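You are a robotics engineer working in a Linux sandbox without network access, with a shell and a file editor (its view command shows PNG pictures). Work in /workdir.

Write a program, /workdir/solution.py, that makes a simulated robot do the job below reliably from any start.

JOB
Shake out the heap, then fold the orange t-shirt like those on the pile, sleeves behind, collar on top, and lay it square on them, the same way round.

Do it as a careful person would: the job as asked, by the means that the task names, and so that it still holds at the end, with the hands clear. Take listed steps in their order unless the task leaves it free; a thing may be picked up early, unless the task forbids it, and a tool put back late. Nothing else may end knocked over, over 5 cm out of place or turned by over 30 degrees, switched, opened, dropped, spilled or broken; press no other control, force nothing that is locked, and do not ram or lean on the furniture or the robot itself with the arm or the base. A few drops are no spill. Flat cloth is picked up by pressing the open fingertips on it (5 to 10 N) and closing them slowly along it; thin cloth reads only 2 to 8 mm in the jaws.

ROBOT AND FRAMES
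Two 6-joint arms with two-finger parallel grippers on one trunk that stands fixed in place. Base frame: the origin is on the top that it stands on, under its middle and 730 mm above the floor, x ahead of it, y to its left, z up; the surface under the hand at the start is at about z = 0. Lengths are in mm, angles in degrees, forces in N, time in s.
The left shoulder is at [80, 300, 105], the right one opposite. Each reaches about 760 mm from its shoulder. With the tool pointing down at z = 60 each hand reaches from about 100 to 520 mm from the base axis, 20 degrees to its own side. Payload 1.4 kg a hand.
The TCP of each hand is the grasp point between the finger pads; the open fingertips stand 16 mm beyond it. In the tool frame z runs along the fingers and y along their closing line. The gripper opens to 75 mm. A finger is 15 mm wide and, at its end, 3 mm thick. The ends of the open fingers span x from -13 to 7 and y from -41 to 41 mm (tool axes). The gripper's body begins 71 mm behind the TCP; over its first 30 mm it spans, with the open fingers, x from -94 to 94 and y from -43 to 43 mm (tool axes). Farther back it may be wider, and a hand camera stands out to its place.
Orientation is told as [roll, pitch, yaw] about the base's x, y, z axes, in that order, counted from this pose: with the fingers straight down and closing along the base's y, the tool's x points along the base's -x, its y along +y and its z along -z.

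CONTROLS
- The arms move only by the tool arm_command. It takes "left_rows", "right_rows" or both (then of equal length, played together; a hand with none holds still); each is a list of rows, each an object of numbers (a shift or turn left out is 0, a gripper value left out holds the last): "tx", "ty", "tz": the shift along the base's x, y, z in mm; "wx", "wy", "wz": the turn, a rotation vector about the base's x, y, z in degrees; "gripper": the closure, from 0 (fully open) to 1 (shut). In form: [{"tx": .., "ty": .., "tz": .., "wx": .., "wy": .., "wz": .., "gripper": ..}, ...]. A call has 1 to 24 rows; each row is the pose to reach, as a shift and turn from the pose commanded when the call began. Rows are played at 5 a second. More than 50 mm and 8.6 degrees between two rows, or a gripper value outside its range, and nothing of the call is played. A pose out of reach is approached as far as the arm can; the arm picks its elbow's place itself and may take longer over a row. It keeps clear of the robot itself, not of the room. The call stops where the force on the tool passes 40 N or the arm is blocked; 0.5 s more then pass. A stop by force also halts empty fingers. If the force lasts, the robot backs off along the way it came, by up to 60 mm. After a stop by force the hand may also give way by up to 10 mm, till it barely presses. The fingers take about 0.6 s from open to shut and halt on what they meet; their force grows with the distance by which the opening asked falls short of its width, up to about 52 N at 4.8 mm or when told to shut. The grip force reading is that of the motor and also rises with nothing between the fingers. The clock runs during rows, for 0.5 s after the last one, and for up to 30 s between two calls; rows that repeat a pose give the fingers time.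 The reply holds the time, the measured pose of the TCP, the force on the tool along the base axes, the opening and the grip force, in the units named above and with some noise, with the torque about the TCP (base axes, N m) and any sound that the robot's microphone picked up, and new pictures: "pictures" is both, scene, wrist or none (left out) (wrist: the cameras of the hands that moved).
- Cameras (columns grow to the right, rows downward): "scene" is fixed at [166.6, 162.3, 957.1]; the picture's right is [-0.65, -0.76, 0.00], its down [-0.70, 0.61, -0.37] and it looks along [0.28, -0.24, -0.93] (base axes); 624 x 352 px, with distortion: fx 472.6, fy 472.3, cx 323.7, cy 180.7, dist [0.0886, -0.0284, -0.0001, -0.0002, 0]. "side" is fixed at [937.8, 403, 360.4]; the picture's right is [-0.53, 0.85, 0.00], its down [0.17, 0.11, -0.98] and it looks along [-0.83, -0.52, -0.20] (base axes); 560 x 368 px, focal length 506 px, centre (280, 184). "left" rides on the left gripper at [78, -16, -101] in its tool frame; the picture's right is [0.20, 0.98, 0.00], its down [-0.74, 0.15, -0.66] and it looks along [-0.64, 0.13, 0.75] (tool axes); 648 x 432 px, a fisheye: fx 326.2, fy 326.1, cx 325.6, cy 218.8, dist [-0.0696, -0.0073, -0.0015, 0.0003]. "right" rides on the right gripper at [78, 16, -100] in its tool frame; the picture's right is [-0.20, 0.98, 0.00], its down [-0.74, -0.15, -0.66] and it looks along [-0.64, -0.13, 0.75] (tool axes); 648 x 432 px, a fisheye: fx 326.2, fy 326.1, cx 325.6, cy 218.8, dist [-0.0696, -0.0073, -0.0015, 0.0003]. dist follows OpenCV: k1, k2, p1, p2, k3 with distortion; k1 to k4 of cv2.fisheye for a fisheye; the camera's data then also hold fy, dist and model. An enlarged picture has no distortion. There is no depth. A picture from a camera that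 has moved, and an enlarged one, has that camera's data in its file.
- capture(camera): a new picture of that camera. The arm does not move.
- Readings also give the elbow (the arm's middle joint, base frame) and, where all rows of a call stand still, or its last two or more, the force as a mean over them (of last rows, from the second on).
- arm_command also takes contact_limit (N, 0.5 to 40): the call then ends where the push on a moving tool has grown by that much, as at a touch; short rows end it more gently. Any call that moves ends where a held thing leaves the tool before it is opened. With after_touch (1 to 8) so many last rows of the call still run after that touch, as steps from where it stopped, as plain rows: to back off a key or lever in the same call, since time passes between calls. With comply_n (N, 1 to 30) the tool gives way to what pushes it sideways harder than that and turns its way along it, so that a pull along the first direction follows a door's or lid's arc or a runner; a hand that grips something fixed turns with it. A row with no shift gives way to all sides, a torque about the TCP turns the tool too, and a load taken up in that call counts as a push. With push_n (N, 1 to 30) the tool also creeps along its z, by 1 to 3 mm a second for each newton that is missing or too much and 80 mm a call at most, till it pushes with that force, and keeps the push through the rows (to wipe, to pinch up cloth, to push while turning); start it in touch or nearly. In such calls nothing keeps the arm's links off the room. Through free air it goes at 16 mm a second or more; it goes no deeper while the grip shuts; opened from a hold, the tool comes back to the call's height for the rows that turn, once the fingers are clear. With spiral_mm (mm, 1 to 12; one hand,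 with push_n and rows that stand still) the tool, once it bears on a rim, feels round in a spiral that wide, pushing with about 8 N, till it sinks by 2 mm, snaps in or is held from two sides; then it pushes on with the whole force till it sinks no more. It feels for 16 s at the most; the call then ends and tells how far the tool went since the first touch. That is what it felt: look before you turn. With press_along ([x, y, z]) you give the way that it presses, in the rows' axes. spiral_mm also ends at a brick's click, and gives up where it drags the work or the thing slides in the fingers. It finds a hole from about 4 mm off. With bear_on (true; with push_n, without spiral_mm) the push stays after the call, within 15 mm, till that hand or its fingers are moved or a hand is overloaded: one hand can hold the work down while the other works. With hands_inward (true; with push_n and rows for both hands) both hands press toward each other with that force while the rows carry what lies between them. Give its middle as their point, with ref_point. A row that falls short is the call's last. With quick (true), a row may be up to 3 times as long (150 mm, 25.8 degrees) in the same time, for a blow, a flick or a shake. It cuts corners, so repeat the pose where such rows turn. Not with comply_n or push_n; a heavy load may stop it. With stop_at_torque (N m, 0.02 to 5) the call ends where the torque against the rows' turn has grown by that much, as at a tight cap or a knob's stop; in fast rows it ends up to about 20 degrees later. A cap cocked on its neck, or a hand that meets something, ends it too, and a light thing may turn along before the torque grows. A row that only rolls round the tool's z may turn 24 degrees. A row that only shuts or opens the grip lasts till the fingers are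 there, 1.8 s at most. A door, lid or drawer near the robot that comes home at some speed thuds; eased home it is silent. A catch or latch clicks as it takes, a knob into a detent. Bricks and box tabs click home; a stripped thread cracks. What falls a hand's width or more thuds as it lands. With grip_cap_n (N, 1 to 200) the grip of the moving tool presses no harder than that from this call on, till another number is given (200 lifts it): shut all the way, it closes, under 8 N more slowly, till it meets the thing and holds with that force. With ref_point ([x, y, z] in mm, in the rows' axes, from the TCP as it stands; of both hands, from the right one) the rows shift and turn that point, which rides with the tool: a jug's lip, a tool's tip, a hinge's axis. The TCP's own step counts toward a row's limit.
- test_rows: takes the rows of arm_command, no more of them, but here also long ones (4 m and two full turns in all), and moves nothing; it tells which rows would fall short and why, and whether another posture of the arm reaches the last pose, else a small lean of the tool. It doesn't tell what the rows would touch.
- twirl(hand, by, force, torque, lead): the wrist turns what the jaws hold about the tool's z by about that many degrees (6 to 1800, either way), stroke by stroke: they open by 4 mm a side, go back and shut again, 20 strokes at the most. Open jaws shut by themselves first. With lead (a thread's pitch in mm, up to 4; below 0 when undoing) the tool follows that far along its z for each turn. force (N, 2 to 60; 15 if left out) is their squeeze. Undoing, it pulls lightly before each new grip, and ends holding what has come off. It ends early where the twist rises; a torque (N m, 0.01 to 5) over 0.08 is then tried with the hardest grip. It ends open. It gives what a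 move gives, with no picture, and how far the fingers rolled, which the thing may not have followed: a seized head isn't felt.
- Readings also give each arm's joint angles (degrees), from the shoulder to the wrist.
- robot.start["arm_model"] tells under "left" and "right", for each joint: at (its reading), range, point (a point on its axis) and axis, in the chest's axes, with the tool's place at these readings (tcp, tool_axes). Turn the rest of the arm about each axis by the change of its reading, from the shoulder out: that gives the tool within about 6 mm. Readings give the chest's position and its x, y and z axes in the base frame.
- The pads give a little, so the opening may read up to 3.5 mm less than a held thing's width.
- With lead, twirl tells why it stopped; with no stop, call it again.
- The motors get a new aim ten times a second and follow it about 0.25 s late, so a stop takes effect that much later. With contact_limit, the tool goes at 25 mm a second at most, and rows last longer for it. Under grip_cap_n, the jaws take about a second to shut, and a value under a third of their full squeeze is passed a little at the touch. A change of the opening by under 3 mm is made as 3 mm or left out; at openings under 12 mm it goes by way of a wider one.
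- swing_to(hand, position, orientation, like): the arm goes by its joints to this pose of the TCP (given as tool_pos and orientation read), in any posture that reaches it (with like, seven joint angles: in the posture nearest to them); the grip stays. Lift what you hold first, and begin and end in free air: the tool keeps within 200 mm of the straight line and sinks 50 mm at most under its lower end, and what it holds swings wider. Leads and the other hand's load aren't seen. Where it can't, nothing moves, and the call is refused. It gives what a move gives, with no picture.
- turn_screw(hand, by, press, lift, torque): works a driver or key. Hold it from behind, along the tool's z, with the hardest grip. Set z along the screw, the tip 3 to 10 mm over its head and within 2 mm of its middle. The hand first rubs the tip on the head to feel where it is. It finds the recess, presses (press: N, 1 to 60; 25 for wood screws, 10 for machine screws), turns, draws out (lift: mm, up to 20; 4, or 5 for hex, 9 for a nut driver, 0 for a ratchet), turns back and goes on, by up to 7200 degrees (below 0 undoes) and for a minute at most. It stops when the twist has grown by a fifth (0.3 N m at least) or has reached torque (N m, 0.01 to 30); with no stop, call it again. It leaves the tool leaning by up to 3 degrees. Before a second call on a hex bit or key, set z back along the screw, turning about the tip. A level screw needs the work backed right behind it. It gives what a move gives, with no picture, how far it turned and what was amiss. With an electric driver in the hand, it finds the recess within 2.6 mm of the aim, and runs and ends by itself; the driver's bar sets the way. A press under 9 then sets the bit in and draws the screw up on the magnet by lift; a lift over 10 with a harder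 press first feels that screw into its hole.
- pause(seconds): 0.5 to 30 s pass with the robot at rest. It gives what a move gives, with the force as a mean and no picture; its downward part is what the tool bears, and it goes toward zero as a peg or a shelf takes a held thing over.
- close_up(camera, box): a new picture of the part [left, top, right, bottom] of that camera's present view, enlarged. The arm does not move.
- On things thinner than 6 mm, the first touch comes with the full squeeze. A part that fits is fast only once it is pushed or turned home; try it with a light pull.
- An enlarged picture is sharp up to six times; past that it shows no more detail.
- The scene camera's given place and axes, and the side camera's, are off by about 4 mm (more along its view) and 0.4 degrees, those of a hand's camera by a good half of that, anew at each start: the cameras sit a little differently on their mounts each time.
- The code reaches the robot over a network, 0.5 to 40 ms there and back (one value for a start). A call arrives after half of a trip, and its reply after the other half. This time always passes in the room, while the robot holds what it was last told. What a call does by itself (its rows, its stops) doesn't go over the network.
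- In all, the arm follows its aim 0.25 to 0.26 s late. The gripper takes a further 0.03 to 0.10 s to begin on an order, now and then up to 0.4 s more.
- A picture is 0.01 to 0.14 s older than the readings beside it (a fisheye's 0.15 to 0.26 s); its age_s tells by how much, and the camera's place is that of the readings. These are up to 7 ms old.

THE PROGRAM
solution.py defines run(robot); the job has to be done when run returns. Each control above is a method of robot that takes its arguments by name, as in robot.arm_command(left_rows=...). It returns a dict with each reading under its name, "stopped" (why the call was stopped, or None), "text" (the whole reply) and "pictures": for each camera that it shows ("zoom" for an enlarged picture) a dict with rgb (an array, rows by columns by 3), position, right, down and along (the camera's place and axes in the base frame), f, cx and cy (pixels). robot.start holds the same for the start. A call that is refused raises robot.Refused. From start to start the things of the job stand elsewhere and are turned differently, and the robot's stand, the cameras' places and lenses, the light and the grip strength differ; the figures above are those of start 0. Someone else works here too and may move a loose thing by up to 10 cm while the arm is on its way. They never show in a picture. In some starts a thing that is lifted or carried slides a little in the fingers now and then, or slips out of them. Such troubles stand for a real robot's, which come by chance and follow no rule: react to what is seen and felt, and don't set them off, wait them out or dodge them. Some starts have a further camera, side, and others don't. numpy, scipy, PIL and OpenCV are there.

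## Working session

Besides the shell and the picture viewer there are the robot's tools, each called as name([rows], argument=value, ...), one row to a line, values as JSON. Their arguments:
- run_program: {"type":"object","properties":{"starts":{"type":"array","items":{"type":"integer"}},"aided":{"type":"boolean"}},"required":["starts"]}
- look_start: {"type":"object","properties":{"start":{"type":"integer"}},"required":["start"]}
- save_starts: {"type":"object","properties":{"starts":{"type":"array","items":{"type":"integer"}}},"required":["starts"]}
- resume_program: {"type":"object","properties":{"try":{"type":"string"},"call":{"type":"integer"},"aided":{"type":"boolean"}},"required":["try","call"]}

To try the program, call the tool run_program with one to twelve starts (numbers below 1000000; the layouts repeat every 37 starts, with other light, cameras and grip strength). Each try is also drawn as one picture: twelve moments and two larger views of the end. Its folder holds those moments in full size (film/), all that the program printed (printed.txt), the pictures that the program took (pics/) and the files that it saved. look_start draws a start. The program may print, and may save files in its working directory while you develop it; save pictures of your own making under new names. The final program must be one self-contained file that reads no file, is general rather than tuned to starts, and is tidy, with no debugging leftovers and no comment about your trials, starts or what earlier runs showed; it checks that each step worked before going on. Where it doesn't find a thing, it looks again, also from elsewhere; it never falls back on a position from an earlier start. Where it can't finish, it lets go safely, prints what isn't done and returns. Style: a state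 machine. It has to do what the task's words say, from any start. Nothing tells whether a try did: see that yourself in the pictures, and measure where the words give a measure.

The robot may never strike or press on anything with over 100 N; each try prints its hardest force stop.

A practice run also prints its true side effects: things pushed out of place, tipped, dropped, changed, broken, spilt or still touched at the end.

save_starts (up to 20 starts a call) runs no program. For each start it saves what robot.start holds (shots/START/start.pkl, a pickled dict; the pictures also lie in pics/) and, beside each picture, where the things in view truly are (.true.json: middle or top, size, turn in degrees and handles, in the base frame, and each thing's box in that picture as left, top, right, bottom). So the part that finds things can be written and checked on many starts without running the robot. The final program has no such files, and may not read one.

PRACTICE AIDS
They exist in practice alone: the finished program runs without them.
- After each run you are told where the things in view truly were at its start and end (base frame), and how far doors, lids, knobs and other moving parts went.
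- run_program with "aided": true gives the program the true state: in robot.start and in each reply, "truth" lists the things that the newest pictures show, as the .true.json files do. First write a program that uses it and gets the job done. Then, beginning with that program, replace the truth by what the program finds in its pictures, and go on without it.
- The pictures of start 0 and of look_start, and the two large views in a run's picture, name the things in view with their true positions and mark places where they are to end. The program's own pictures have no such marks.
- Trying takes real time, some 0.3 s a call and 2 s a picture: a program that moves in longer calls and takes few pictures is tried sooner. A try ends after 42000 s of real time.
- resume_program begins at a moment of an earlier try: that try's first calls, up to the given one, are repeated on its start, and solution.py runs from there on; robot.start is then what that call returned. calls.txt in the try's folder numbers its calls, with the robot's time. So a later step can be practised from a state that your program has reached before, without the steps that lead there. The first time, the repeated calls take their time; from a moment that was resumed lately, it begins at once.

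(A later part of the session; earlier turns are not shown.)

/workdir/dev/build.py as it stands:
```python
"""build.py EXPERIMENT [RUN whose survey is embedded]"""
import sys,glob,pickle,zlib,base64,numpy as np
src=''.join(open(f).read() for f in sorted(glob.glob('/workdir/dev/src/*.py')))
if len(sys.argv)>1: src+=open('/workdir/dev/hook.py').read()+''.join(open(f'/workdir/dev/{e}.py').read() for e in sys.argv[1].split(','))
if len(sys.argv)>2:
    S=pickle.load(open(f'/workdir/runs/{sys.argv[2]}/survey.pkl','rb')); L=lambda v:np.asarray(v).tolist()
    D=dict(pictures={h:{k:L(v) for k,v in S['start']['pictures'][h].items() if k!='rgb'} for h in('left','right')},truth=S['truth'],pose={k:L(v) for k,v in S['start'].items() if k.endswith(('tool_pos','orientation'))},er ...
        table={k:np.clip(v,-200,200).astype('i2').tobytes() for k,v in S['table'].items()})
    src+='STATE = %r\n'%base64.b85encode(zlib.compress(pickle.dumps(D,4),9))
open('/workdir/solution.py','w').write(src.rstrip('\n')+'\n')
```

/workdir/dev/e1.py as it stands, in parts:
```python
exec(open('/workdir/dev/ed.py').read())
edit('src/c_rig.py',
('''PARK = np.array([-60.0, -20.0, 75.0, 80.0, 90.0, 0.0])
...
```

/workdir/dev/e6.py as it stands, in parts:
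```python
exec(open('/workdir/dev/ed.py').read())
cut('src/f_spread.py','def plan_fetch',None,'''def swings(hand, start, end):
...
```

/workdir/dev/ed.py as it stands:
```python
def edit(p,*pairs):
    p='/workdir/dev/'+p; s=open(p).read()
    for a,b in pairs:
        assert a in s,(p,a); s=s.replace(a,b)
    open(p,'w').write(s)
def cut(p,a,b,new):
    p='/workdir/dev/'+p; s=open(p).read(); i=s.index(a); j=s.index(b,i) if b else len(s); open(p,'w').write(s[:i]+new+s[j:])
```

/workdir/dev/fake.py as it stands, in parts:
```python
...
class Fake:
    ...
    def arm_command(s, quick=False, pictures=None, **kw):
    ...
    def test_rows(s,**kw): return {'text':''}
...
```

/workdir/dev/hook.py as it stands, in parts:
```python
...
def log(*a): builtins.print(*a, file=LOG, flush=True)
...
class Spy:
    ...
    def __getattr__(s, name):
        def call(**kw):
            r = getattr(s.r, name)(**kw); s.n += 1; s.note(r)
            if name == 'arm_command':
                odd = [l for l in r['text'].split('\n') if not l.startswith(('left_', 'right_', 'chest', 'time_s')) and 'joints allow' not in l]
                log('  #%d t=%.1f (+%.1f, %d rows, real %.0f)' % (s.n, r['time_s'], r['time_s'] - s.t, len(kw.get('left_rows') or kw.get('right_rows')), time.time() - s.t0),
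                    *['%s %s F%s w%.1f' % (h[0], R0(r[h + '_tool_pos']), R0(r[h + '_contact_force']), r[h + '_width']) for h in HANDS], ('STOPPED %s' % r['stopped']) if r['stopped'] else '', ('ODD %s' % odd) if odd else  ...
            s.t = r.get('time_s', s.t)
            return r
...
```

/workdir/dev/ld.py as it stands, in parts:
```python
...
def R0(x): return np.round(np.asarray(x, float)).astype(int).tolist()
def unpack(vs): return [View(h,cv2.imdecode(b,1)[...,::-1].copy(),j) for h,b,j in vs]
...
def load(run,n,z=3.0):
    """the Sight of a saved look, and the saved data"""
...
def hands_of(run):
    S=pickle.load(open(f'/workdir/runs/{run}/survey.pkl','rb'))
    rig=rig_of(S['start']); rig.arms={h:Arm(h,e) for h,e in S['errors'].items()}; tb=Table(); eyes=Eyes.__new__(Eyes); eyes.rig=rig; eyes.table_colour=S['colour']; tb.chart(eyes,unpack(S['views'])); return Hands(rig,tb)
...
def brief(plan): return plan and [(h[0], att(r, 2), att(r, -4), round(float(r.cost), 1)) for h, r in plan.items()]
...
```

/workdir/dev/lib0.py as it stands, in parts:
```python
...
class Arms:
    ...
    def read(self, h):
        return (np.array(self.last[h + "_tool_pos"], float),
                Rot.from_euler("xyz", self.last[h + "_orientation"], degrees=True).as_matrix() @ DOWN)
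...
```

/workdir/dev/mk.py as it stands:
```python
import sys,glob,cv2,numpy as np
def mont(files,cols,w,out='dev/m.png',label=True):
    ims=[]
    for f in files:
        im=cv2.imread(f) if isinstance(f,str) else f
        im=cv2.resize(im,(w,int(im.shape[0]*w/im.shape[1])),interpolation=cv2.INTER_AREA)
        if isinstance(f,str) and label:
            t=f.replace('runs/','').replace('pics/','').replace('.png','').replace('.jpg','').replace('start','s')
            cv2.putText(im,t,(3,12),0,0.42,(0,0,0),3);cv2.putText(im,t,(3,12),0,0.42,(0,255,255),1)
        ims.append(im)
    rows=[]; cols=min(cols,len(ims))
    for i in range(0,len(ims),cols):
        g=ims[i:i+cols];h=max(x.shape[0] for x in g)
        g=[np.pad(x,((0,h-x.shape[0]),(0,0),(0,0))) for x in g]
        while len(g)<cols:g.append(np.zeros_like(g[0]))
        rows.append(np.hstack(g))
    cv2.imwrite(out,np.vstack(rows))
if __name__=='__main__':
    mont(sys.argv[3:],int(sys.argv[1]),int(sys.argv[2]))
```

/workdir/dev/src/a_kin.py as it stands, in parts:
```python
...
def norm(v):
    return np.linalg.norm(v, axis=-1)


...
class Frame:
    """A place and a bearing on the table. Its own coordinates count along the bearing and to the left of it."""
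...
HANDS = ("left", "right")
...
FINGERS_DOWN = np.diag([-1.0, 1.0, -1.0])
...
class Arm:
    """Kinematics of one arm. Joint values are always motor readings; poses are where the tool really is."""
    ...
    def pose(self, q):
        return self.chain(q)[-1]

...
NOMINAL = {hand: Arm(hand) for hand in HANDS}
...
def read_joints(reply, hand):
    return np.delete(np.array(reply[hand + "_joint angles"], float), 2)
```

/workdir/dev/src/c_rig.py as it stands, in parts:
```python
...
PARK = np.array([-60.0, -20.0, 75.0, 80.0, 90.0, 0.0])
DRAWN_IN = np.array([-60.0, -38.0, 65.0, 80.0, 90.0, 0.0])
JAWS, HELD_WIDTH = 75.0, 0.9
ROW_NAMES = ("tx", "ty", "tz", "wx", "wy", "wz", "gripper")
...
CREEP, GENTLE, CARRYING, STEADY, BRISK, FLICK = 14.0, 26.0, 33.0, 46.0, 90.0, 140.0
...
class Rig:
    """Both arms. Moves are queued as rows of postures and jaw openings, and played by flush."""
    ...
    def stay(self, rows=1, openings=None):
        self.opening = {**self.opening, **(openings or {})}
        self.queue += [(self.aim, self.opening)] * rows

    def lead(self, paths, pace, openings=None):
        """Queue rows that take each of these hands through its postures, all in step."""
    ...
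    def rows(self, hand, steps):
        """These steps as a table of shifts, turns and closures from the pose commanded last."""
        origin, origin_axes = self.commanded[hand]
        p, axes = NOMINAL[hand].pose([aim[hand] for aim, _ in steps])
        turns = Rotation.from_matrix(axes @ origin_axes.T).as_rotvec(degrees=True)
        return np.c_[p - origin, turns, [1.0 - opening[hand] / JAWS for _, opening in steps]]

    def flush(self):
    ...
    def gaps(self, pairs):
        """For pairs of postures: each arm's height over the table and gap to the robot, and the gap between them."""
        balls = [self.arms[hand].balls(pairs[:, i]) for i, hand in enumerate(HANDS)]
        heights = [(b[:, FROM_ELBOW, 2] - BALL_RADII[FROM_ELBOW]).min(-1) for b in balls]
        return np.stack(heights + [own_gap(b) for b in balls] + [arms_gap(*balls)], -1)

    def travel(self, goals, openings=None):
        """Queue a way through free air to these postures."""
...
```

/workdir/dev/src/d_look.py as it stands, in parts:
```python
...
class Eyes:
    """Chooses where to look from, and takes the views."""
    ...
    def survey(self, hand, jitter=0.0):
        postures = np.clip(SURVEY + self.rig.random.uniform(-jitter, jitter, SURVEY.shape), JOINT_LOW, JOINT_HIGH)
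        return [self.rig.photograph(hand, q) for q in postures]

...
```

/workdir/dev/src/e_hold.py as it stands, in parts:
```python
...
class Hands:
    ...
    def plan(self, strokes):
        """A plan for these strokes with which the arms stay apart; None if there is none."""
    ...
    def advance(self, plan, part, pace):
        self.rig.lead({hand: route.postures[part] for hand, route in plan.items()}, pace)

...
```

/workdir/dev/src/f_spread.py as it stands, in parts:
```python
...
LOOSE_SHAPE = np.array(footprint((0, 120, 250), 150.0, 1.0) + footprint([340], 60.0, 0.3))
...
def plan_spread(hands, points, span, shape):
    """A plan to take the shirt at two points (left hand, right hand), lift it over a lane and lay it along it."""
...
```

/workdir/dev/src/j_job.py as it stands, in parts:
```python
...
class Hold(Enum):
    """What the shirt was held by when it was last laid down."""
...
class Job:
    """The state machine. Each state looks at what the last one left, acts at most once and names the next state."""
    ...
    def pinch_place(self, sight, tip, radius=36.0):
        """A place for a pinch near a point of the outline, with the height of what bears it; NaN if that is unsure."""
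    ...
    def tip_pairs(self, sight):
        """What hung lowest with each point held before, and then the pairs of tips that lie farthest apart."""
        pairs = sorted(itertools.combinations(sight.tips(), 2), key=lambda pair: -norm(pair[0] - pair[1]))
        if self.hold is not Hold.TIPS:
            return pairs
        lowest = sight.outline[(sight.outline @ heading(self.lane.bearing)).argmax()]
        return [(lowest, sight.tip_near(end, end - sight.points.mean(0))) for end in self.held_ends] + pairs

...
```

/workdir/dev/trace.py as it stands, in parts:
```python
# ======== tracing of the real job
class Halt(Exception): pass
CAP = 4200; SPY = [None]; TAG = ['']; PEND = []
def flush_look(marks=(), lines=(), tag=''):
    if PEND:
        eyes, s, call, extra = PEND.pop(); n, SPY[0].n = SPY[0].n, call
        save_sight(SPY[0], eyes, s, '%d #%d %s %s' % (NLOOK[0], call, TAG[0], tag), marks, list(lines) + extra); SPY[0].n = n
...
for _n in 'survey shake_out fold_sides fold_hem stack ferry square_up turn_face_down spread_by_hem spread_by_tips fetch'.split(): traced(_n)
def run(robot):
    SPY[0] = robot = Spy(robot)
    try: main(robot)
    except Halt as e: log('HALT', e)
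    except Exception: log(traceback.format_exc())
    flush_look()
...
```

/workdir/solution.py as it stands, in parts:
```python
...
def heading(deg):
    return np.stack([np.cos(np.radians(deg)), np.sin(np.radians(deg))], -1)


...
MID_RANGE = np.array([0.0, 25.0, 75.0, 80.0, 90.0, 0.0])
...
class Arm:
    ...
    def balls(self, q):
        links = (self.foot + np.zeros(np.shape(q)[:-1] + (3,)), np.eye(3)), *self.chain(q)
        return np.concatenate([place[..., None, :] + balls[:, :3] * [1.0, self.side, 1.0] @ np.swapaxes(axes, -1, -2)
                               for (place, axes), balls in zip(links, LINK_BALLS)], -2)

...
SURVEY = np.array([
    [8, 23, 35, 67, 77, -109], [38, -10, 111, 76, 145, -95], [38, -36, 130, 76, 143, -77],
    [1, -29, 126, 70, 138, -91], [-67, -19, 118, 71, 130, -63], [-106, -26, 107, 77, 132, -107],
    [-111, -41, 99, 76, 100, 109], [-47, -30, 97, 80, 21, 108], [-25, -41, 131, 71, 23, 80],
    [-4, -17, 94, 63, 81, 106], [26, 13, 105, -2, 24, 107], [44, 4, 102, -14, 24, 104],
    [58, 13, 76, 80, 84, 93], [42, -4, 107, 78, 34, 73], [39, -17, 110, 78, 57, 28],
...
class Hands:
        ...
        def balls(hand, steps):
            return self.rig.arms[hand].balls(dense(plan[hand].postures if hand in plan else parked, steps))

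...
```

```bash
cd /workdir; cat > dev/t20.py <<'EOF'
exec(open('/workdir/dev/ld.py').read())
run='032_start11'
H=hands_of(run); s,D=load(run,33)
j=Job.__new__(Job); j.hands=H; j.table=H.table; j.rig=H.rig; j.hold=Hold.NONE
S=pickle.load(open(f'/workdir/runs/{run}/survey.pkl','rb')); p=S['truth']['folded blue t-shirt']; j.pile=Frame(np.array(p['centre'][:2],float),p['yaw']-90)
H.rig.aim=unpack(D['views'])[-1].joints
print(D['views'][-1][0],H.rig.aim)
for pair in j.tip_pairs(s)[:12]:
    pts=np.array([j.pinch_place(s,t) for t in pair]); print(R0(pts))
print({k:(R0(v['centre']),R0(v.get('size',0))) for k,v in S['truth'].items() if 'centre' in v})
EOF
python3 dev/t20.py; grep -A3 "#54[4-7] " runs/032_start11/log.txt | cut -c1-700 | head -5; cat runs/032_start11/printed.txt | tail -20; python3 dev/mk.py 4 450 runs/032_start11/v32.jpg runs/032_start11/v33.jpg runs/032_start11/v34.jpg runs/032_start15/v09.jpg runs/032_start15/v10.jpg runs/032_start15/v16.jpg runs/032_start15/v17.jpg runs/032_start15/v18.jpg
```

```text
right {'left': array([-66.6, -12.7,  81.8,  77.1,  87.2,  -3.5]), 'right': array([ 29.4,  -8.8,  99.6,  67.5,  77.7, 103.6])}
[[233, -427, 0], [87, 3, 0]]
[[233, -427, 0], [55, -31, 0]]
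[[233, -427, 0], [199, -37, 0]]
[[361, -197, 0], [55, -31, 0]]
[[361, -197, 0], [87, 3, 0]]
[[233, -427, 0], [361, -197, 0]]
[[361, -197, 0], [199, -37, 0]]
[[199, -37, 0], [55, -31, 0]]
[[199, -37, 0], [87, 3, 0]]
[[87, 3, 0], [55, -31, 0]]
{'orange t-shirt': ([298, -248, 32], 0), 'folded blue t-shirt': ([400, 144, 39], [189, 229, 21]), 'folded white t-shirt': ([401, 152, 18], [189, 229, 21]), 'linen board': ([402, 149, 4], [230, 270, 8]), 'small wash basket': ([14, -608, 33], [260, 280, 66])}
  #544 t=999.8 (+2.2, 8 rows, real 6427) l [171, 542, 281] F[0, 1, 1] w0.0 r [300, -76, 215] F[-1, 0, 0] w0.0  
LOOK 33 33 #545 spread_by_tips  call 545 area 68348 {'own_corners': [[219, -436, 2], [384, -191, 7], [109, 11, 2], [338, -198, 17]], 'neck': [165, -7, 3], 'top_z': 38, 'lies_open': 0.46}
PINCH [('l', (15, -30, 0), (15, 0, 0), 6.9), ('r', (0, 0, 0), (0, 0, 0), 3.9)]
  #546 t=1004.3 (+4.5, 18 rows, real 6438) l [344, -169, 44] F[0, 1, 0] w45.2 r [233, -432, 59] F[0, 0, 0] w45.2 STOPPED stopped in row 17 (left hand): the force on the tool passed its limit at 101 N (the readings are from after the stop); the commanded pose is now the measured one ODD ['stops so far: 1, the hardest at 101 N', 'stopped in row 17 (left hand): the force on the tool passed its limit at 101 N (the readings are from after the stop); the commanded pose is now the measured one']
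SETBACK spread_by_tips a move ended early: stopped in row 17 (left hand): the force on the tool passed its limit at 101 N (the readings are from after the stop); the commanded pose is now the measured one
Looking again, because a move ended early: out of reach.
Looking again, because a move ended early: out of reach.
Looking again, because a hand is empty.
Looking again, because a move ended early: out of reach.
Looking again, because a move ended early: out of reach.
Looking again, because a move ended early: out of reach.
Looking again, because a move ended early: stopped in row 17 (left hand): the force on the tool passed its limit at 101 N (the readings are from after the stop); the commanded pose is now the measured one.
```

View /workdir/dev/m.png

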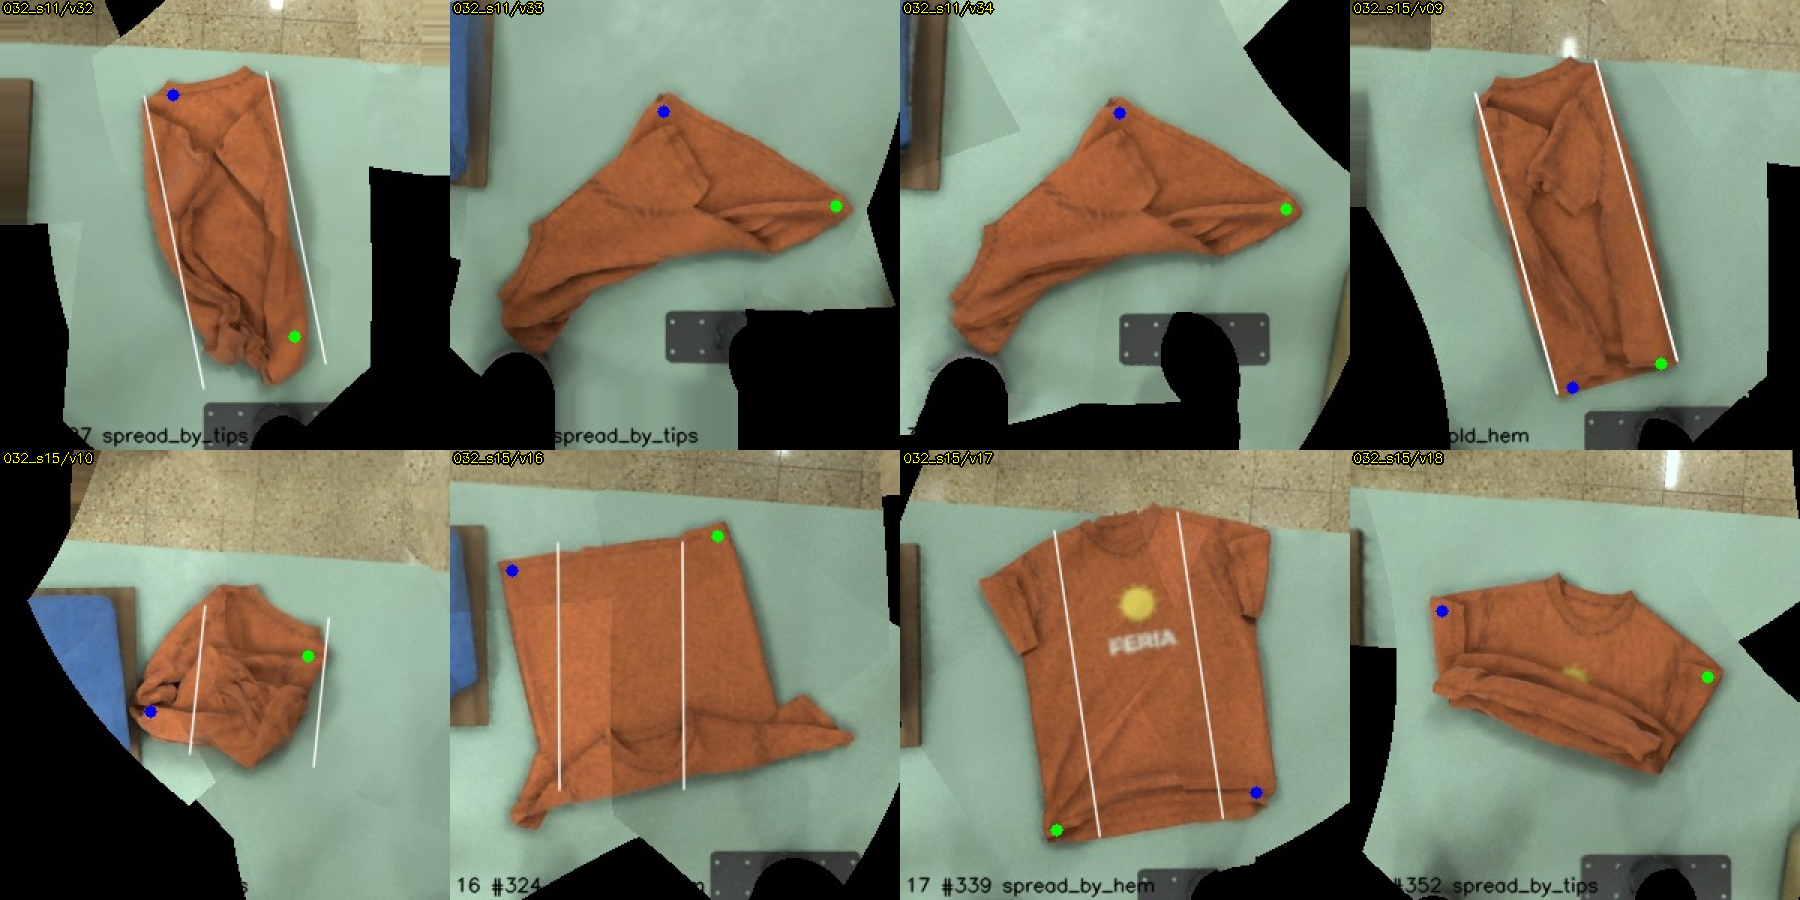

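```bash
cd /workdir; cat >> dev/t20.py <<'EOF'
H.rig.arms=D['eyes'].rig.arms
pts=np.array([[361,-197,0],[233,-427,0.]]); plan,lane=plan_spread(H,pts,380.,LOOSE_SHAPE); print(brief(plan))
rig=H.rig; rig.queue=[]
rig.travel({h:r.postures[0] for h,r in plan.items()}); rig.stay(); H.advance(plan,slice(1,2),STEADY); H.advance(plan,slice(2,3),CREEP)
for i,(a,o) in enumerate(rig.queue):
    print(i+1,*[(R0(NOMINAL[h].pose(a[h])[0]),R0(a[h])) for h in HANDS], R0(rig.gaps(np.array([[a[h] for h in HANDS]]))[0]))
EOF
python3 dev/t20.py | tail -24; grep -A12 "LOOK 34" runs/032_start11/log.txt | cut -c1-150; grep -h "joints allow" -r runs/*/printed.txt | head -3; grep -rl "joints allow" runs/*/log.txt | head
```

```text
{'orange t-shirt': ([298, -248, 32], 0), 'folded blue t-shirt': ([400, 144, 39], [189, 229, 21]), 'folded white t-shirt': ([401, 152, 18], [189, 229, 21]), 'linen board': ([402, 149, 4], [230, 270, 8]), 'small wash basket': ([14, -608, 33], [260, 280, 66])}
[('l', (15, -30, 0), (15, 0, 0), 6.9), ('r', (0, 0, 0), (0, 0, 0), 3.9)]
1 ([235, 541, 282], [-55, -7, 78, 75, 87, -7]) ([319, -114, 206], [22, -9, 101, 68, 79, 101]) [249, 173, 97, 147, 355]
2 ([302, 522, 280], [-43, -1, 73, 73, 86, -10]) ([333, -153, 197], [15, -10, 102, 69, 80, 98]) [245, 165, 107, 147, 380]
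3 ([369, 485, 275], [-31, 4, 69, 72, 85, -14]) ([340, -192, 189], [8, -10, 103, 70, 81, 95]) [239, 157, 118, 147, 380]
4 ([429, 430, 268], [-20, 10, 65, 70, 85, -17]) ([342, -232, 180], [1, -10, 105, 71, 82, 92]) [230, 150, 130, 147, 380]
5 ([478, 357, 258], [-8, 15, 61, 68, 84, -21]) ([338, -269, 173], [-7, -11, 106, 72, 84, 88]) [219, 143, 142, 147, 380]
6 ([510, 274, 246], [3, 21, 57, 66, 84, -24]) ([330, -304, 166], [-13, -11, 107, 72, 85, 86]) [205, 137, 147, 147, 380]
7 ([523, 187, 233], [14, 26, 53, 65, 83, -27]) ([318, -334, 159], [-20, -11, 108, 73, 86, 83]) [191, 132, 147, 141, 380]
8 ([518, 98, 219], [24, 31, 49, 63, 83, -30]) ([303, -361, 153], [-26, -12, 109, 74, 87, 80]) [175, 127, 147, 132, 329]
9 ([497, 13, 205], [33, 35, 46, 61, 82, -33]) ([287, -383, 148], [-32, -12, 111, 74, 88, 78]) [159, 123, 147, 124, 267]
10 ([460, -68, 189], [43, 40, 42, 60, 82, -35]) ([269, -403, 143], [-38, -12, 112, 75, 89, 75]) [141, 119, 147, 116, 205]
11 ([410, -140, 173], [52, 44, 39, 59, 81, -38]) ([250, -419, 139], [-43, -12, 112, 76, 90, 73]) [124, 116, 147, 108, 149]
12 ([348, -203, 156], [60, 48, 36, 57, 81, -40]) ([231, -432, 135], [-49, -13, 113, 76, 90, 71]) [106, 113, 145, 101, 111]
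13 ([348, -203, 156], [60, 48, 36, 57, 81, -40]) ([231, -432, 135], [-49, -13, 113, 76, 90, 71]) [106, 113, 145, 101, 111]
14 ([351, -208, 117], [60, 46, 48, 47, 81, -40]) ([233, -435, 95], [-49, -12, 122, 67, 90, 71]) [67, 73, 145, 95, 109]
15 ([349, -205, 77], [60, 44, 61, 36, 81, -40]) ([231, -433, 56], [-49, -10, 130, 58, 90, 71]) [27, 34, 146, 86, 111]
16 ([351, -207, 72], [60, 47, 57, 39, 79, -41]) ([232, -433, 50], [-49, -10, 131, 56, 90, 71]) [22, 29, 147, 86, 109]
17 ([353, -208, 66], [59, 49, 53, 42, 77, -41]) ([232, -434, 45], [-49, -9, 132, 55, 90, 71]) [18, 24, 147, 87, 107]
18 ([354, -209, 61], [59, 52, 49, 45, 76, -41]) ([232, -434, 40], [-49, -9, 132, 54, 90, 71]) [14, 18, 147, 87, 106]
19 ([355, -209, 55], [58, 55, 45, 48, 74, -42]) ([232, -434, 35], [-49, -9, 133, 52, 90, 71]) [9, 13, 147, 88, 106]
20 ([355, -209, 50], [58, 57, 41, 51, 72, -42]) ([232, -434, 30], [-49, -8, 134, 51, 90, 71]) [5, 8, 147, 89, 106]
21 ([355, -208, 44], [57, 60, 37, 54, 70, -42]) ([232, -434, 24], [-49, -8, 135, 50, 90, 71]) [1, 3, 147, 89, 106]
22 ([355, -207, 39], [57, 62, 33, 57, 69, -43]) ([232, -433, 19], [-49, -7, 136, 48, 90, 71]) [-3, -2, 147, 90, 107]
LOOK 34 34 #555 spread_by_tips  call 555 area 66400 {'own_corners': [[219, -436, 2], [384, -191, 7], [109, 11, 2], [338, -198, 17]], 'neck': [165, -7,
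PINCH [('l', (30, -30, 0), (30, 10, 0), 8.0), ('r', (0, 0, 0), (0, 0, 0), 3.9)]
  #556 t=1025.0 (+6.0, 24 rows, real 6503) l [353, -214, 36] F[-1, 3, 12] w45.4 r [229, -429, 18] F[0, 0, 6] w45.0  ODD ['stops so far: 1, the hardest
  #557 t=1026.8 (+1.8, 6 rows, real 6528) l [349, -215, 36] F[-2, 2, 11] w3.6 r [225, -423, 18] F[-1, -1, 8] w4.2  ODD ['stops so far: 1, the hardest 
  #558 t=1027.7 (+0.9, 2 rows, real 6543) l [352, -213, 39] F[-3, 6, 7] w3.6 r [228, -424, 20] F[0, 0, 0] w4.2  ODD ['stops so far: 1, the hardest at 
  #559 t=1030.6 (+2.9, 12 rows, real 6578) l [393, -21, 507] F[2, -1, 4] w3.4 r [476, -251, 506] F[0, 1, 1] w4.0  ODD ['stops so far: 1, the hardest a
  #560 t=1031.7 (+1.1, 1 rows, real 6586) l [388, -2, 509] F[1, -2, 2] w3.4 r [482, -264, 505] F[-2, 1, -2] w4.0  ODD ['stops so far: 1, the hardest a
  #561 t=1032.6 (+0.9, 1 rows, real 6595) l [384, 7, 507] F[1, -2, 2] w3.4 r [486, -272, 505] F[-2, 3, -3] w4.0  ODD ['stops so far: 1, the hardest at
  #562 t=1038.6 (+6.0, 23 rows, real 6653) l [155, -114, 42] F[1, -2, 0] w3.4 r [255, -353, 30] F[1, 1, 0] w4.0  ODD ['stops so far: 1, the hardest at
  #563 t=1041.0 (+2.4, 7 rows, real 6672) l [131, -110, 140] F[2, -1, 0] w27.4 r [230, -364, 132] F[-1, 2, -2] w27.9  ODD ['stops so far: 1, the harde
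  #564 t=1043.6 (+2.6, 10 rows, real 6674) l [523, 92, 340] F[-2, 0, -2] w0.0 r [178, -507, 341] F[1, 0, -2] w0.0  ODD ['stops so far: 1, the hardest 
  #566 t=1046.3 (+2.7, 10 rows, real 6677) l [335, 461, 345] F[2, 0, 4] w0.0 r [332, -264, 344] F[0, 0, 0] w0.0  ODD ['stops so far: 1, the hardest at
  #567 t=1048.1 (+1.8, 6 rows, real 6678) l [179, 506, 339] F[0, 0, 1] w0.0 r [272, -105, 364] F[-1, 0, 0] w0.0  ODD ['stops so far: 1, the hardest at
right joints allow a turn about the tool's z of: [120.0, -120.0]
right joints allow a turn about the tool's z of: [110.0, -130.0]
right joints allow a turn about the tool's z of: [110.0, -130.0]
```

```bash
cd /workdir; cat > dev/h2.py <<'EOF'
def main(robot):
    rig = Rig(robot); rig.arms = NOMINAL
    def cmd(tag, rows, **k):
        r = robot.arm_command(left_rows=rows, quick=True, **k); log(tag, R0(r['left_tool_pos']), r['left_orientation'], r['stopped']); return r
    cmd('up', [dict(tz=100), dict(tz=200), dict(tz=200), dict(tz=200)])
    cmd('far', [dict(tx=100 * i) for i in range(1, 6)]); cmd('back 400', [dict(tx=-100 * i) for i in (1, 2, 3, 4, 4, 4)])
    r = robot.swing_to(hand='left', position=[396, 297, 318], orientation=[0, 0, 0]); log('swing', r['text'])
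    cmd('rest', [dict(tz=0)] * 2)
    robot.arm_command(right_rows=[dict(tz=100, ty=100), dict(tz=200, ty=200), dict(tz=200, ty=300)], quick=True)
    cmd('into other', [dict(ty=-50 * i) for i in range(1, 7)]); cmd('back 300', [dict(ty=50 * i) for i in (1, 2, 3, 4, 5, 6, 6, 6)])
    r = robot.swing_to(hand='left', position=[396, 297, 318], orientation=[0, 0, 0])
    r = robot.test_rows(left_rows=[dict(ty=-50 * i) for i in (1, 2, 3, 4, 5, 6, 5, 4, 3, 2, 1, 0)]); log({k: v for k, v in r.items() if k != 'truth'})
    r = cmd('into and back', [dict(ty=-50 * i) for i in (1, 2, 3, 4, 5, 6, 5, 4, 3, 2, 1, 0, 0)]); log({k: v for k, v in r.items() if k != 'truth'})
    cmd('rest', [dict(tz=0)] * 2)
    # travel tests
    for h in HANDS[::-1]:
        p, a = NOMINAL[h].pose(PARK); rig.reply = robot.swing_to(hand=h, position=p.tolist(), orientation=Rotation.from_matrix(a @ FINGERS_DOWN.T).as_euler('xyz', degrees=True).tolist())
    rig.aim = dict.fromkeys(HANDS, PARK); rig.commanded = {h: NOMINAL[h].pose(PARK) for h in HANDS}
    rng = np.random.default_rng(int(abs(robot.start['left_tool_pos'][0]) * 1000))
    rig.arms = {h: Arm(h, np.zeros(15)) for h in HANDS}; eyes = Eyes(rig); out = []
    for n in range(70):
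        q = eyes.postures[rng.integers(len(eyes.postures))]; mid = DRAWN_IN.copy(); mid[0] = q[0]
        for goal in (mid, q):
            try: rig.travel({'left': goal})
            except Setback: pass
        while rig.queue:
            steps = rig.queue[:24]; T = rig.rows('left', steps); c = np.cumprod(norm(T[:, 3:6]) < 160).sum(); steps = steps[:c]
            r = robot.r.arm_command(left_rows=[dict(zip(ROW_NAMES, x)) for x in T[:c].tolist()], quick=True)
            rig.queue = rig.queue[c:]; rig.commanded['left'] = NOMINAL['left'].pose(steps[-1][0]['left'])
            if 'out of reach' in r['text'] or r['stopped']:
                log([l for l in r['text'].split('\n') if 'reach' in l], r['stopped'], R0(read_joints(r, 'left')))
                for i, s in enumerate(steps): log('     ', i + 1, R0(s[0]['left']), R0(NOMINAL['left'].pose(s[0]['left'])[0]))
EOF
python3 dev/build.py h2
```

```text
(no output)
```

run_program(starts=[0], aided=true)

```text
start 0: the program ran to its end; ended at 2692 s after 1389 calls; force stops 0; side effects: none; picture: runs/033_start0/film.png
truly, at the start (base frame, mm): orange t-shirt middle [396.0, -240.0, 32.0], its own corners (two of the hem, then the upper outer ends) [[386.0, -284.0, 2.0], [380.0, -221.0, 1.0], [374.0, -143.0, 1.0], [458.0, -262.0, 1.0]], the middle of its top edge [379.0, -210.0, 51.0], 20% lying open; folded blue t-shirt middle [431.0, 169.0, 39.0], turned 108.0 degrees; folded white t-shirt middle [429.0, 171.0, 18.0], turned 105.0 degrees; linen board middle [431.0, 175.0, 4.0], turned 107.0 degrees; small wash basket middle [172.0, -657.0, 33.0], turned 94.0 degrees
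truly, at the end (base frame, mm): orange t-shirt middle [299.0, -139.0, 14.0], its own corners (two of the hem, then the upper outer ends) [[451.0, 9.0, 14.0], [185.0, 25.0, 9.0], [190.0, -164.0, 1.0], [481.0, -148.0, 1.0]], the middle of its top edge [291.0, -186.0, 1.0], 50% lying open; small wash basket middle [172.0, -657.0, 33.0], turned 94.0 degrees
Looking again, because a move ended early: out of reach.
Looking again, because a move ended early: out of reach.
Looking again, because a hand is empty.
Looking again, because a hand is empty.
Looking again, because a hand is empty.
Not done: the shirt is not shaken out flat.
```

```bash
cd /workdir; cut -c1-1100 runs/033_start0/log.txt | head -120
```

```text
(no output)
```

```bash
cd /workdir; ls runs/033_start0 runs/033_start0/pics | head -30; ls runs/033_start0/pics | wc -l; df -h /workdir | tail -1
```

```text
runs/033_start0:
calls.txt
film
film.png
log.txt
pics
printed.txt
solution.py

runs/033_start0/pics:
000_left.json
000_left.png
000_right.json
000_right.png
000_scene.json
000_scene.png
000_side.json
000_side.png
002_left.json
002_left.png
005_left.json
005_left.png
007_left.json
007_left.png
009_left.json
009_left.png
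011_left.json
011_left.png
014_left.json
014_left.png
712
/dev/vda        252G  6.2G   76G   8% /
```

View /workdir/runs/033_start0/film.png

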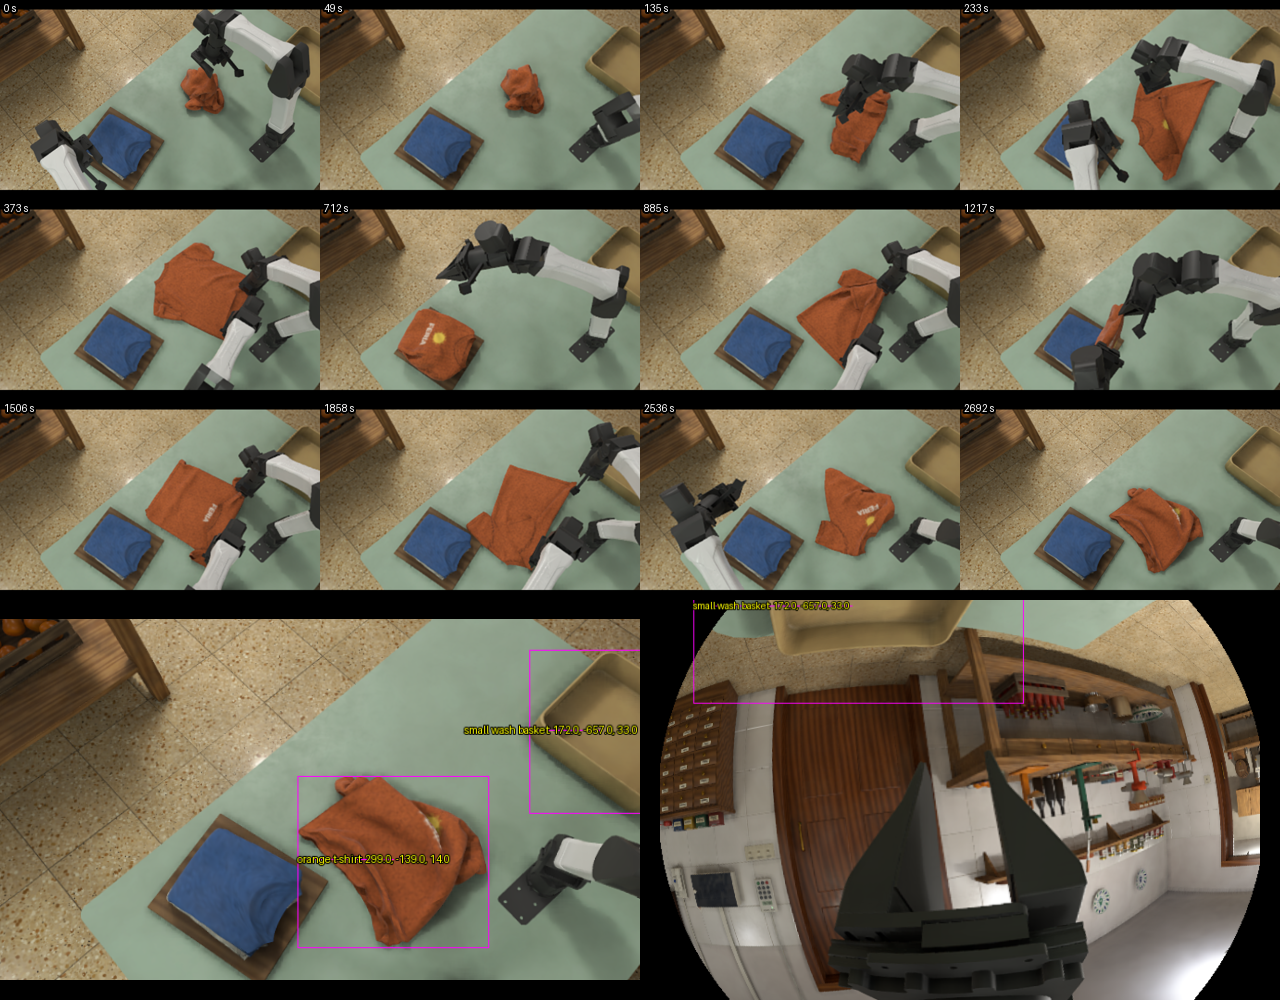

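```bash
cd /workdir; python3 - <<'EOF'
exec(open('dev/ed.py').read())
t=open('dev/trace.py').read(); i=t.index('def run(robot):'); j=t.index('def main(robot)')
open('dev/trace.py','w').write((t[:i]+t[j:]).replace("class Halt(Exception): pass\nCAP = 4200; SPY = [None]; ","") )
edit('dev/hook.py',("            r = getattr(s.r, name)(**kw); s.n += 1","            if time.time() - s.t0 > CAP + 400: raise Halt('hard cap')\n            r = getattr(s.r, name)(**kw); s.n += 1"),("and 'joints allow' not in l]","and 'joints allow' not in l and 'stops so far' not in l]"))
open('dev/hook.py','a').write("class Halt(Exception): pass\nCAP = 600; SPY = [None]\ndef flush_look(): pass\n"+t[i:j])
EOF
python3 dev/build.py h2; grep -n "^def run\|^def main\|^CAP" solution.py
```

```text
1678:def run(robot):
1732:def main(robot):Traceback (most recent call last):
  File "<stdin>", line 4, in <module>
  File "<string>", line 2, in edit
FileNotFoundError: [Errno 2] No such file or directory: '/workdir/dev/dev/hook.py'
```

```bash
cd /workdir; cat dev/ed.py; python3 - <<'EOF'
exec(open('dev/ed.py').read())
edit('hook.py',("            r = getattr(s.r, name)(**kw); s.n += 1","            if time.time() - s.t0 > CAP + 400: raise Halt('hard cap')\n            r = getattr(s.r, name)(**kw); s.n += 1"),("and 'joints allow' not in l]","and 'joints allow' not in l and 'stops so far' not in l]"))
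open('dev/hook.py','a').write('''class Halt(Exception): pass
CAP = 600; SPY = [None]
def flush_look(): pass
def run(robot):
    SPY[0] = robot = Spy(robot)
    try: main(robot)
    except Halt as e: log('HALT', e)
    except Exception: log(traceback.format_exc())
    flush_look()
''')
EOF
head -3 dev/trace.py; tail -3 dev/trace.py; python3 dev/build.py h2; grep -n "^def run\|^def main\|^CAP" solution.py
```

```text
def edit(p,*pairs):
    p='/workdir/dev/'+p; s=open(p).read()
    for a,b in pairs:
        assert a in s,(p,a); s=s.replace(a,b)
    open(p,'w').write(s)
def cut(p,a,b,new):
    p='/workdir/dev/'+p; s=open(p).read(); i=s.index(a); j=s.index(b,i) if b else len(s); open(p,'w').write(s[:i]+new+s[j:])
# ======== tracing of the real job
TAG = ['']; PEND = []
def flush_look(marks=(), lines=(), tag=''):
        return r
for _n in 'survey shake_out fold_sides fold_hem stack ferry square_up turn_face_down spread_by_hem spread_by_tips fetch'.split(): traced(_n)
def main(robot): Job(robot).run()
1678:def run(robot):
1734:CAP = 600; SPY = [None]
1736:def run(robot):
1742:def main(robot):
```

run_program(starts=[0], aided=true)

```text
start 0: the program ran to its end; ended at 3 s after 4 calls; force stops 0; side effects: none; picture: runs/034_start0/film.png
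truly, at the start (base frame, mm): orange t-shirt middle [396.0, -240.0, 32.0], its own corners (two of the hem, then the upper outer ends) [[386.0, -284.0, 2.0], [380.0, -221.0, 1.0], [374.0, -143.0, 1.0], [458.0, -262.0, 1.0]], the middle of its top edge [379.0, -210.0, 51.0], 20% lying open; folded blue t-shirt middle [431.0, 169.0, 39.0], turned 108.0 degrees; folded white t-shirt middle [429.0, 171.0, 18.0], turned 105.0 degrees; linen board middle [431.0, 175.0, 4.0], turned 107.0 degrees; small wash basket middle [172.0, -657.0, 33.0], turned 94.0 degrees
truly, at the end (base frame, mm): orange t-shirt middle [396.0, -240.0, 32.0], its own corners (two of the hem, then the upper outer ends) [[386.0, -284.0, 2.0], [380.0, -221.0, 1.0], [374.0, -143.0, 1.0], [458.0, -262.0, 1.0]], the middle of its top edge [379.0, -210.0, 51.0], 20% lying open; folded blue t-shirt middle [431.0, 169.0, 39.0], turned 108.0 degrees; folded white t-shirt middle [429.0, 171.0, 18.0], turned 105.0 degrees; linen board middle [431.0, 175.0, 4.0], turned 107.0 degrees; small wash basket middle [172.0, -657.0, 33.0], turned 94.0 degrees
```

```bash
cd /workdir; cut -c1-1100 runs/034_start0/log.txt | head -120
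```

```text
  #1 t=0.8 (+0.8, 4 rows, real 1) l [396, 297, 152] F[-1, 0, -2] w74.9 r [393, -296, 124] F[0, 0, 0] w74.9  ODD ['left hand out of reach, approached as far as the arm can: row 1 (row 1: joint 4 at its end (1 is at the shoulder); short by 66.0 mm and 0.0 degrees)']
up [396, 297, 152] [-0.2, 0.5, 0.0] None
  #2 t=1.5 (+0.7, 5 rows, real 1) l [400, 297, 150] F[-1, 0, 1] w74.9 r [393, -296, 124] F[-1, 0, 0] w74.9  ODD ['left hand out of reach, approached as far as the arm can: row 1 (row 1: joint 4 at its end (1 is at the shoulder); short by 95.0 mm and 0.0 degrees)']
far [400, 297, 150] [-0.2, 0.4, 0.0] None
  #3 t=2.6 (+1.1, 6 rows, real 2) l [160, 299, 150] F[2, 1, 0] w74.9 r [393, -296, 124] F[0, 1, -1] w74.9  ODD ['left hand out of reach, approached as far as the arm can: row 3 (row 3: joint 4 at its end (1 is at the shoulder); short by 62.0 mm and 0.0 degrees)']
back 400 [160, 299, 150] [-0.2, 1.3, -0.1] None
Traceback (most recent call last):
  File "solution.py", line 1738, in run
    try: main(robot)
         ~~~~^^^^^^^
  File "solution.py", line 1748, in main
    r = robot.swing_to(hand='left', position=[396, 297, 318], orientation=[0, 0, 0]); log('swing', r['text'])
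  File "solution.py", line 1695, in call
    r = getattr(s.r, name)(**kw); s.n += 1; s.note(r)
Refused: it found no way there; nothing moved
```

```bash
cd /workdir; cp -r dev/src dev/src_v5; python3 - <<'EOF'
exec(open('dev/ed.py').read())
edit('src/c_rig.py',("DRAWN_IN = np.array([-60.0, -38.0, 65.0, 80.0, 90.0, 0.0])","DRAWN_IN = np.array([-60.0, -35.0, 83.0, 78.0, 90.0, 0.0])"))
EOF
cat > dev/h2.py <<'EOF'
def main(robot):
    rig = Rig(robot)
    def swing(h, q):
        p, a = NOMINAL[h].pose(q); r = rig.reply = robot.swing_to(hand=h, position=p.tolist(), orientation=Rotation.from_matrix(a @ FINGERS_DOWN.T).as_euler('xyz', degrees=True).tolist())
        rig.aim = {**rig.aim, h: q}; rig.commanded[h] = (p, a); log('swing', h, R0(p), r[h + '_tool_pos'], r['time_s'], r['stopped'], read_joints(r, h), r['left_width'])
    def cycle():
        for q in (MID_RANGE, PARK):
            rig.travel(dict.fromkeys(HANDS, q), dict.fromkeys(HANDS, 40.)); rig.stay(2); rig.flush()
    cycle()
    r = robot.test_rows(**{h + '_rows': [dict(zip(ROW_NAMES, x)) for x in rig.rows(h, [(dict.fromkeys(HANDS, MID_RANGE + [a, 0, 0, 0, 0, 0]), rig.opening) for a in (0, 20, 30, 45, 30, 0)]).tolist()] for h in HANDS}); log({k: v for k, v in r.items() if k != 'truth'})
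    r = robot.test_rows(**{h + '_rows': [dict(zip(ROW_NAMES, x)) for x in rig.rows(h, [(dict.fromkeys(HANDS, MID_RANGE + [a, 0, 0, 0, 0, 0]), rig.opening) for a in (0, 20, 0)]).tolist()] for h in HANDS}); log({k: v for k, v in r.items() if k != 'truth'})
    try: rig.lead(dict.fromkeys(HANDS, [MID_RANGE, MID_RANGE + [45, 0, 0, 0, 0, 0]]), STEADY); rig.flush()
    except Setback as e: log(e)
    for h in HANDS: rig.commanded[h] = (rig.commanded[h][0] - [0, 0, 25], rig.commanded[h][1])
    cycle()
    for h in HANDS: swing(h, PARK)
    cycle()
    rng = np.random.default_rng(int(abs(robot.start['left_tool_pos'][0]) * 1000))
    eyes = Eyes(rig); P = eyes.postures; arm = NOMINAL['left']; rad = lambda q: ((arm.balls(q)[..., 14, :2] - arm.foot[:2]) * heading(-q[..., 0])).sum(-1)
    log('radii', np.percentile(rad(P), [0, 2, 10, 20, 50]), R0(rad(SURVEY))); P = P[rad(P) > 50]
    for n in range(60):
        q = P[rng.integers(len(P))]; mid = DRAWN_IN.copy(); mid[0] = q[0]
        for goal in (mid, q)[n % 2:]:
            try: rig.travel({'left': goal})
            except Setback: pass
        steps = list(rig.queue)
        try: rig.flush()
        except Setback as e:
            log(e, R0(read_joints(rig.reply, 'left')))
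            for i, s in enumerate(steps): log('     ', i + 1, R0(s[0]['left']), R0(NOMINAL['left'].pose(s[0]['left'])[0]), R0(rad(s[0]['left'])))
            try: swing('left', PARK)
            except Exception as e: log(e)
EOF
python3 dev/build.py h2; grep -c "^def run" solution.py
```

```text
2
```

run_program(starts=[0,1], aided=true)

```text
start 0: the program ran to its end; ended at 242 s after 96 calls; force stops 0; side effects: none; picture: runs/035_start0/film.png
truly, at the start (base frame, mm): orange t-shirt middle [396.0, -240.0, 32.0], its own corners (two of the hem, then the upper outer ends) [[386.0, -284.0, 2.0], [380.0, -221.0, 1.0], [374.0, -143.0, 1.0], [458.0, -262.0, 1.0]], the middle of its top edge [379.0, -210.0, 51.0], 20% lying open; folded blue t-shirt middle [431.0, 169.0, 39.0], turned 108.0 degrees; folded white t-shirt middle [429.0, 171.0, 18.0], turned 105.0 degrees; linen board middle [431.0, 175.0, 4.0], turned 107.0 degrees; small wash basket middle [172.0, -657.0, 33.0], turned 94.0 degrees
truly, at the end (base frame, mm): orange t-shirt middle [396.0, -240.0, 32.0], its own corners (two of the hem, then the upper outer ends) [[386.0, -284.0, 2.0], [380.0, -221.0, 1.0], [374.0, -143.0, 1.0], [458.0, -262.0, 1.0]], the middle of its top edge [379.0, -210.0, 51.0], 20% lying open; small wash basket middle [172.0, -657.0, 33.0], turned 94.0 degrees

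start 1: the program ran to its end; ended at 234 s after 92 calls; force stops 0; side effects: none; picture: runs/035_start1/film.png
truly, at the start (base frame, mm): orange t-shirt middle [347.0, -263.0, 32.0], its own corners (two of the hem, then the upper outer ends) [[359.0, -220.0, 2.0], [363.0, -282.0, 1.0], [366.0, -361.0, 1.0], [286.0, -239.0, 1.0]], the middle of its top edge [363.0, -294.0, 51.0], 19% lying open; folded blue t-shirt middle [438.0, 166.0, 39.0], turned 98.0 degrees; folded white t-shirt middle [436.0, 170.0, 18.0], turned 96.0 degrees; linen board middle [438.0, 171.0, 4.0], turned 97.0 degrees
truly, at the end (base frame, mm): orange t-shirt middle [347.0, -263.0, 32.0], its own corners (two of the hem, then the upper outer ends) [[359.0, -220.0, 2.0], [363.0, -282.0, 1.0], [366.0, -361.0, 1.0], [286.0, -239.0, 1.0]], the middle of its top edge [363.0, -294.0, 51.0], 19% lying open; folded blue t-shirt middle [438.0, 166.0, 39.0], turned 98.0 degrees; folded white t-shirt middle [436.0, 170.0, 18.0], turned 96.0 degrees; small wash basket middle [118.0, -660.0, 33.0], turned 100.0 degrees; linen board middle [438.0, 171.0, 4.0], turned 97.0 degrees
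```

```bash
cd /workdir; cut -c1-700 runs/035_start0/log.txt | head -16; for s in 0 1; do tail -n +16 runs/035_start$s/log.txt | grep -v "^  #.*w[0-9.]*  $" | cut -c1-300 | head -50; wc -l runs/035_start$s/log.txt; done
```

```text
  #1 t=1.2 (+1.2, 3 rows, real 6) l [398, 299, 119] F[0, 0, -1] w39.9 r [399, -299, 119] F[1, 0, 0] w39.9  
  #2 t=3.1 (+1.9, 7 rows, real 10) l [177, 507, 339] F[0, 0, 0] w39.9 r [177, -505, 343] F[1, 0, -1] w39.9  
{'stopped': None, 'text': 'every row is in reach', 'every row is in reach': '', 'pictures': {}}
{'stopped': None, 'text': 'every row is in reach', 'every row is in reach': '', 'pictures': {}}
  #5 t=6.7 (+3.6, 16 rows, real 14) l [335, 104, 122] F[0, 1, 0] w39.9 r [332, -102, 121] F[-1, -2, -1] w39.9  ODD ['left hand out of reach, approached as far as the arm can: row 15 (row 15: the arm would meet the other arm; short by 13.0 mm and 2.0 degrees)', 'right hand out of reach, approached as far as the arm can: row 15 (row 15: the arm would meet the other arm; short by 9.0 mm and 1.0 degrees)']
a move ended early: out of reach
  #6 t=8.2 (+1.5, 5 rows, real 15) l [398, 302, 144] F[0, 0, -1] w39.9 r [399, -302, 145] F[0, 0, -1] w39.9  
  #7 t=10.2 (+2.0, 7 rows, real 16) l [178, 502, 363] F[1, 0, 0] w39.9 r [178, -503, 367] F[1, 1, 1] w39.9  
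swing left [177, 503, 342] [177.9, 503.4, 342.1] 11.0 None [-59.9 -19.8  74.6  80.3  90.   -0.2] 39.9
swing right [177, -503, 342] [177.2, -503.3, 342.1] 11.9 None [-59.9 -19.7  74.6  80.4  90.2   0.4] 39.9
  #10 t=13.8 (+1.9, 7 rows, real 21) l [403, 303, 120] F[0, 0, 0] w39.9 r [403, -296, 123] F[1, -1, 0] w39.9  
  #11 t=15.8 (+2.0, 7 rows, real 23) l [182, 501, 342] F[0, 0, 1] w39.9 r [179, -503, 347] F[1, 0, -1] w39.9  
radii [-287.2  -35.9   93.8  144.7  246.4] [363, 235, 131, 164, 203, 169, 79, 135, 121, 219, 393, 365, 342, 258, 207, 384, 379]
  #12 t=19.1 (+3.3, 12 rows, real 26) l [252, 288, 328] F[0, 0, 2] w39.9 r [179, -503, 347] F[1, 0, -1] w39.9  
  #13 t=20.1 (+1.0, 1 rows, real 27) l [257, 288, 325] F[0, -1, 1] w39.9 r [179, -502, 347] F[0, 0, -1] w39.9  
  #14 t=22.5 (+2.4, 9 rows, real 28) l [139, 844, 297] F[-1, -3, -1] w39.9 r [179, -502, 347] F[1, 0, -1] w39.9  
98 runs/035_start0/log.txt
94 runs/035_start1/log.txt
```

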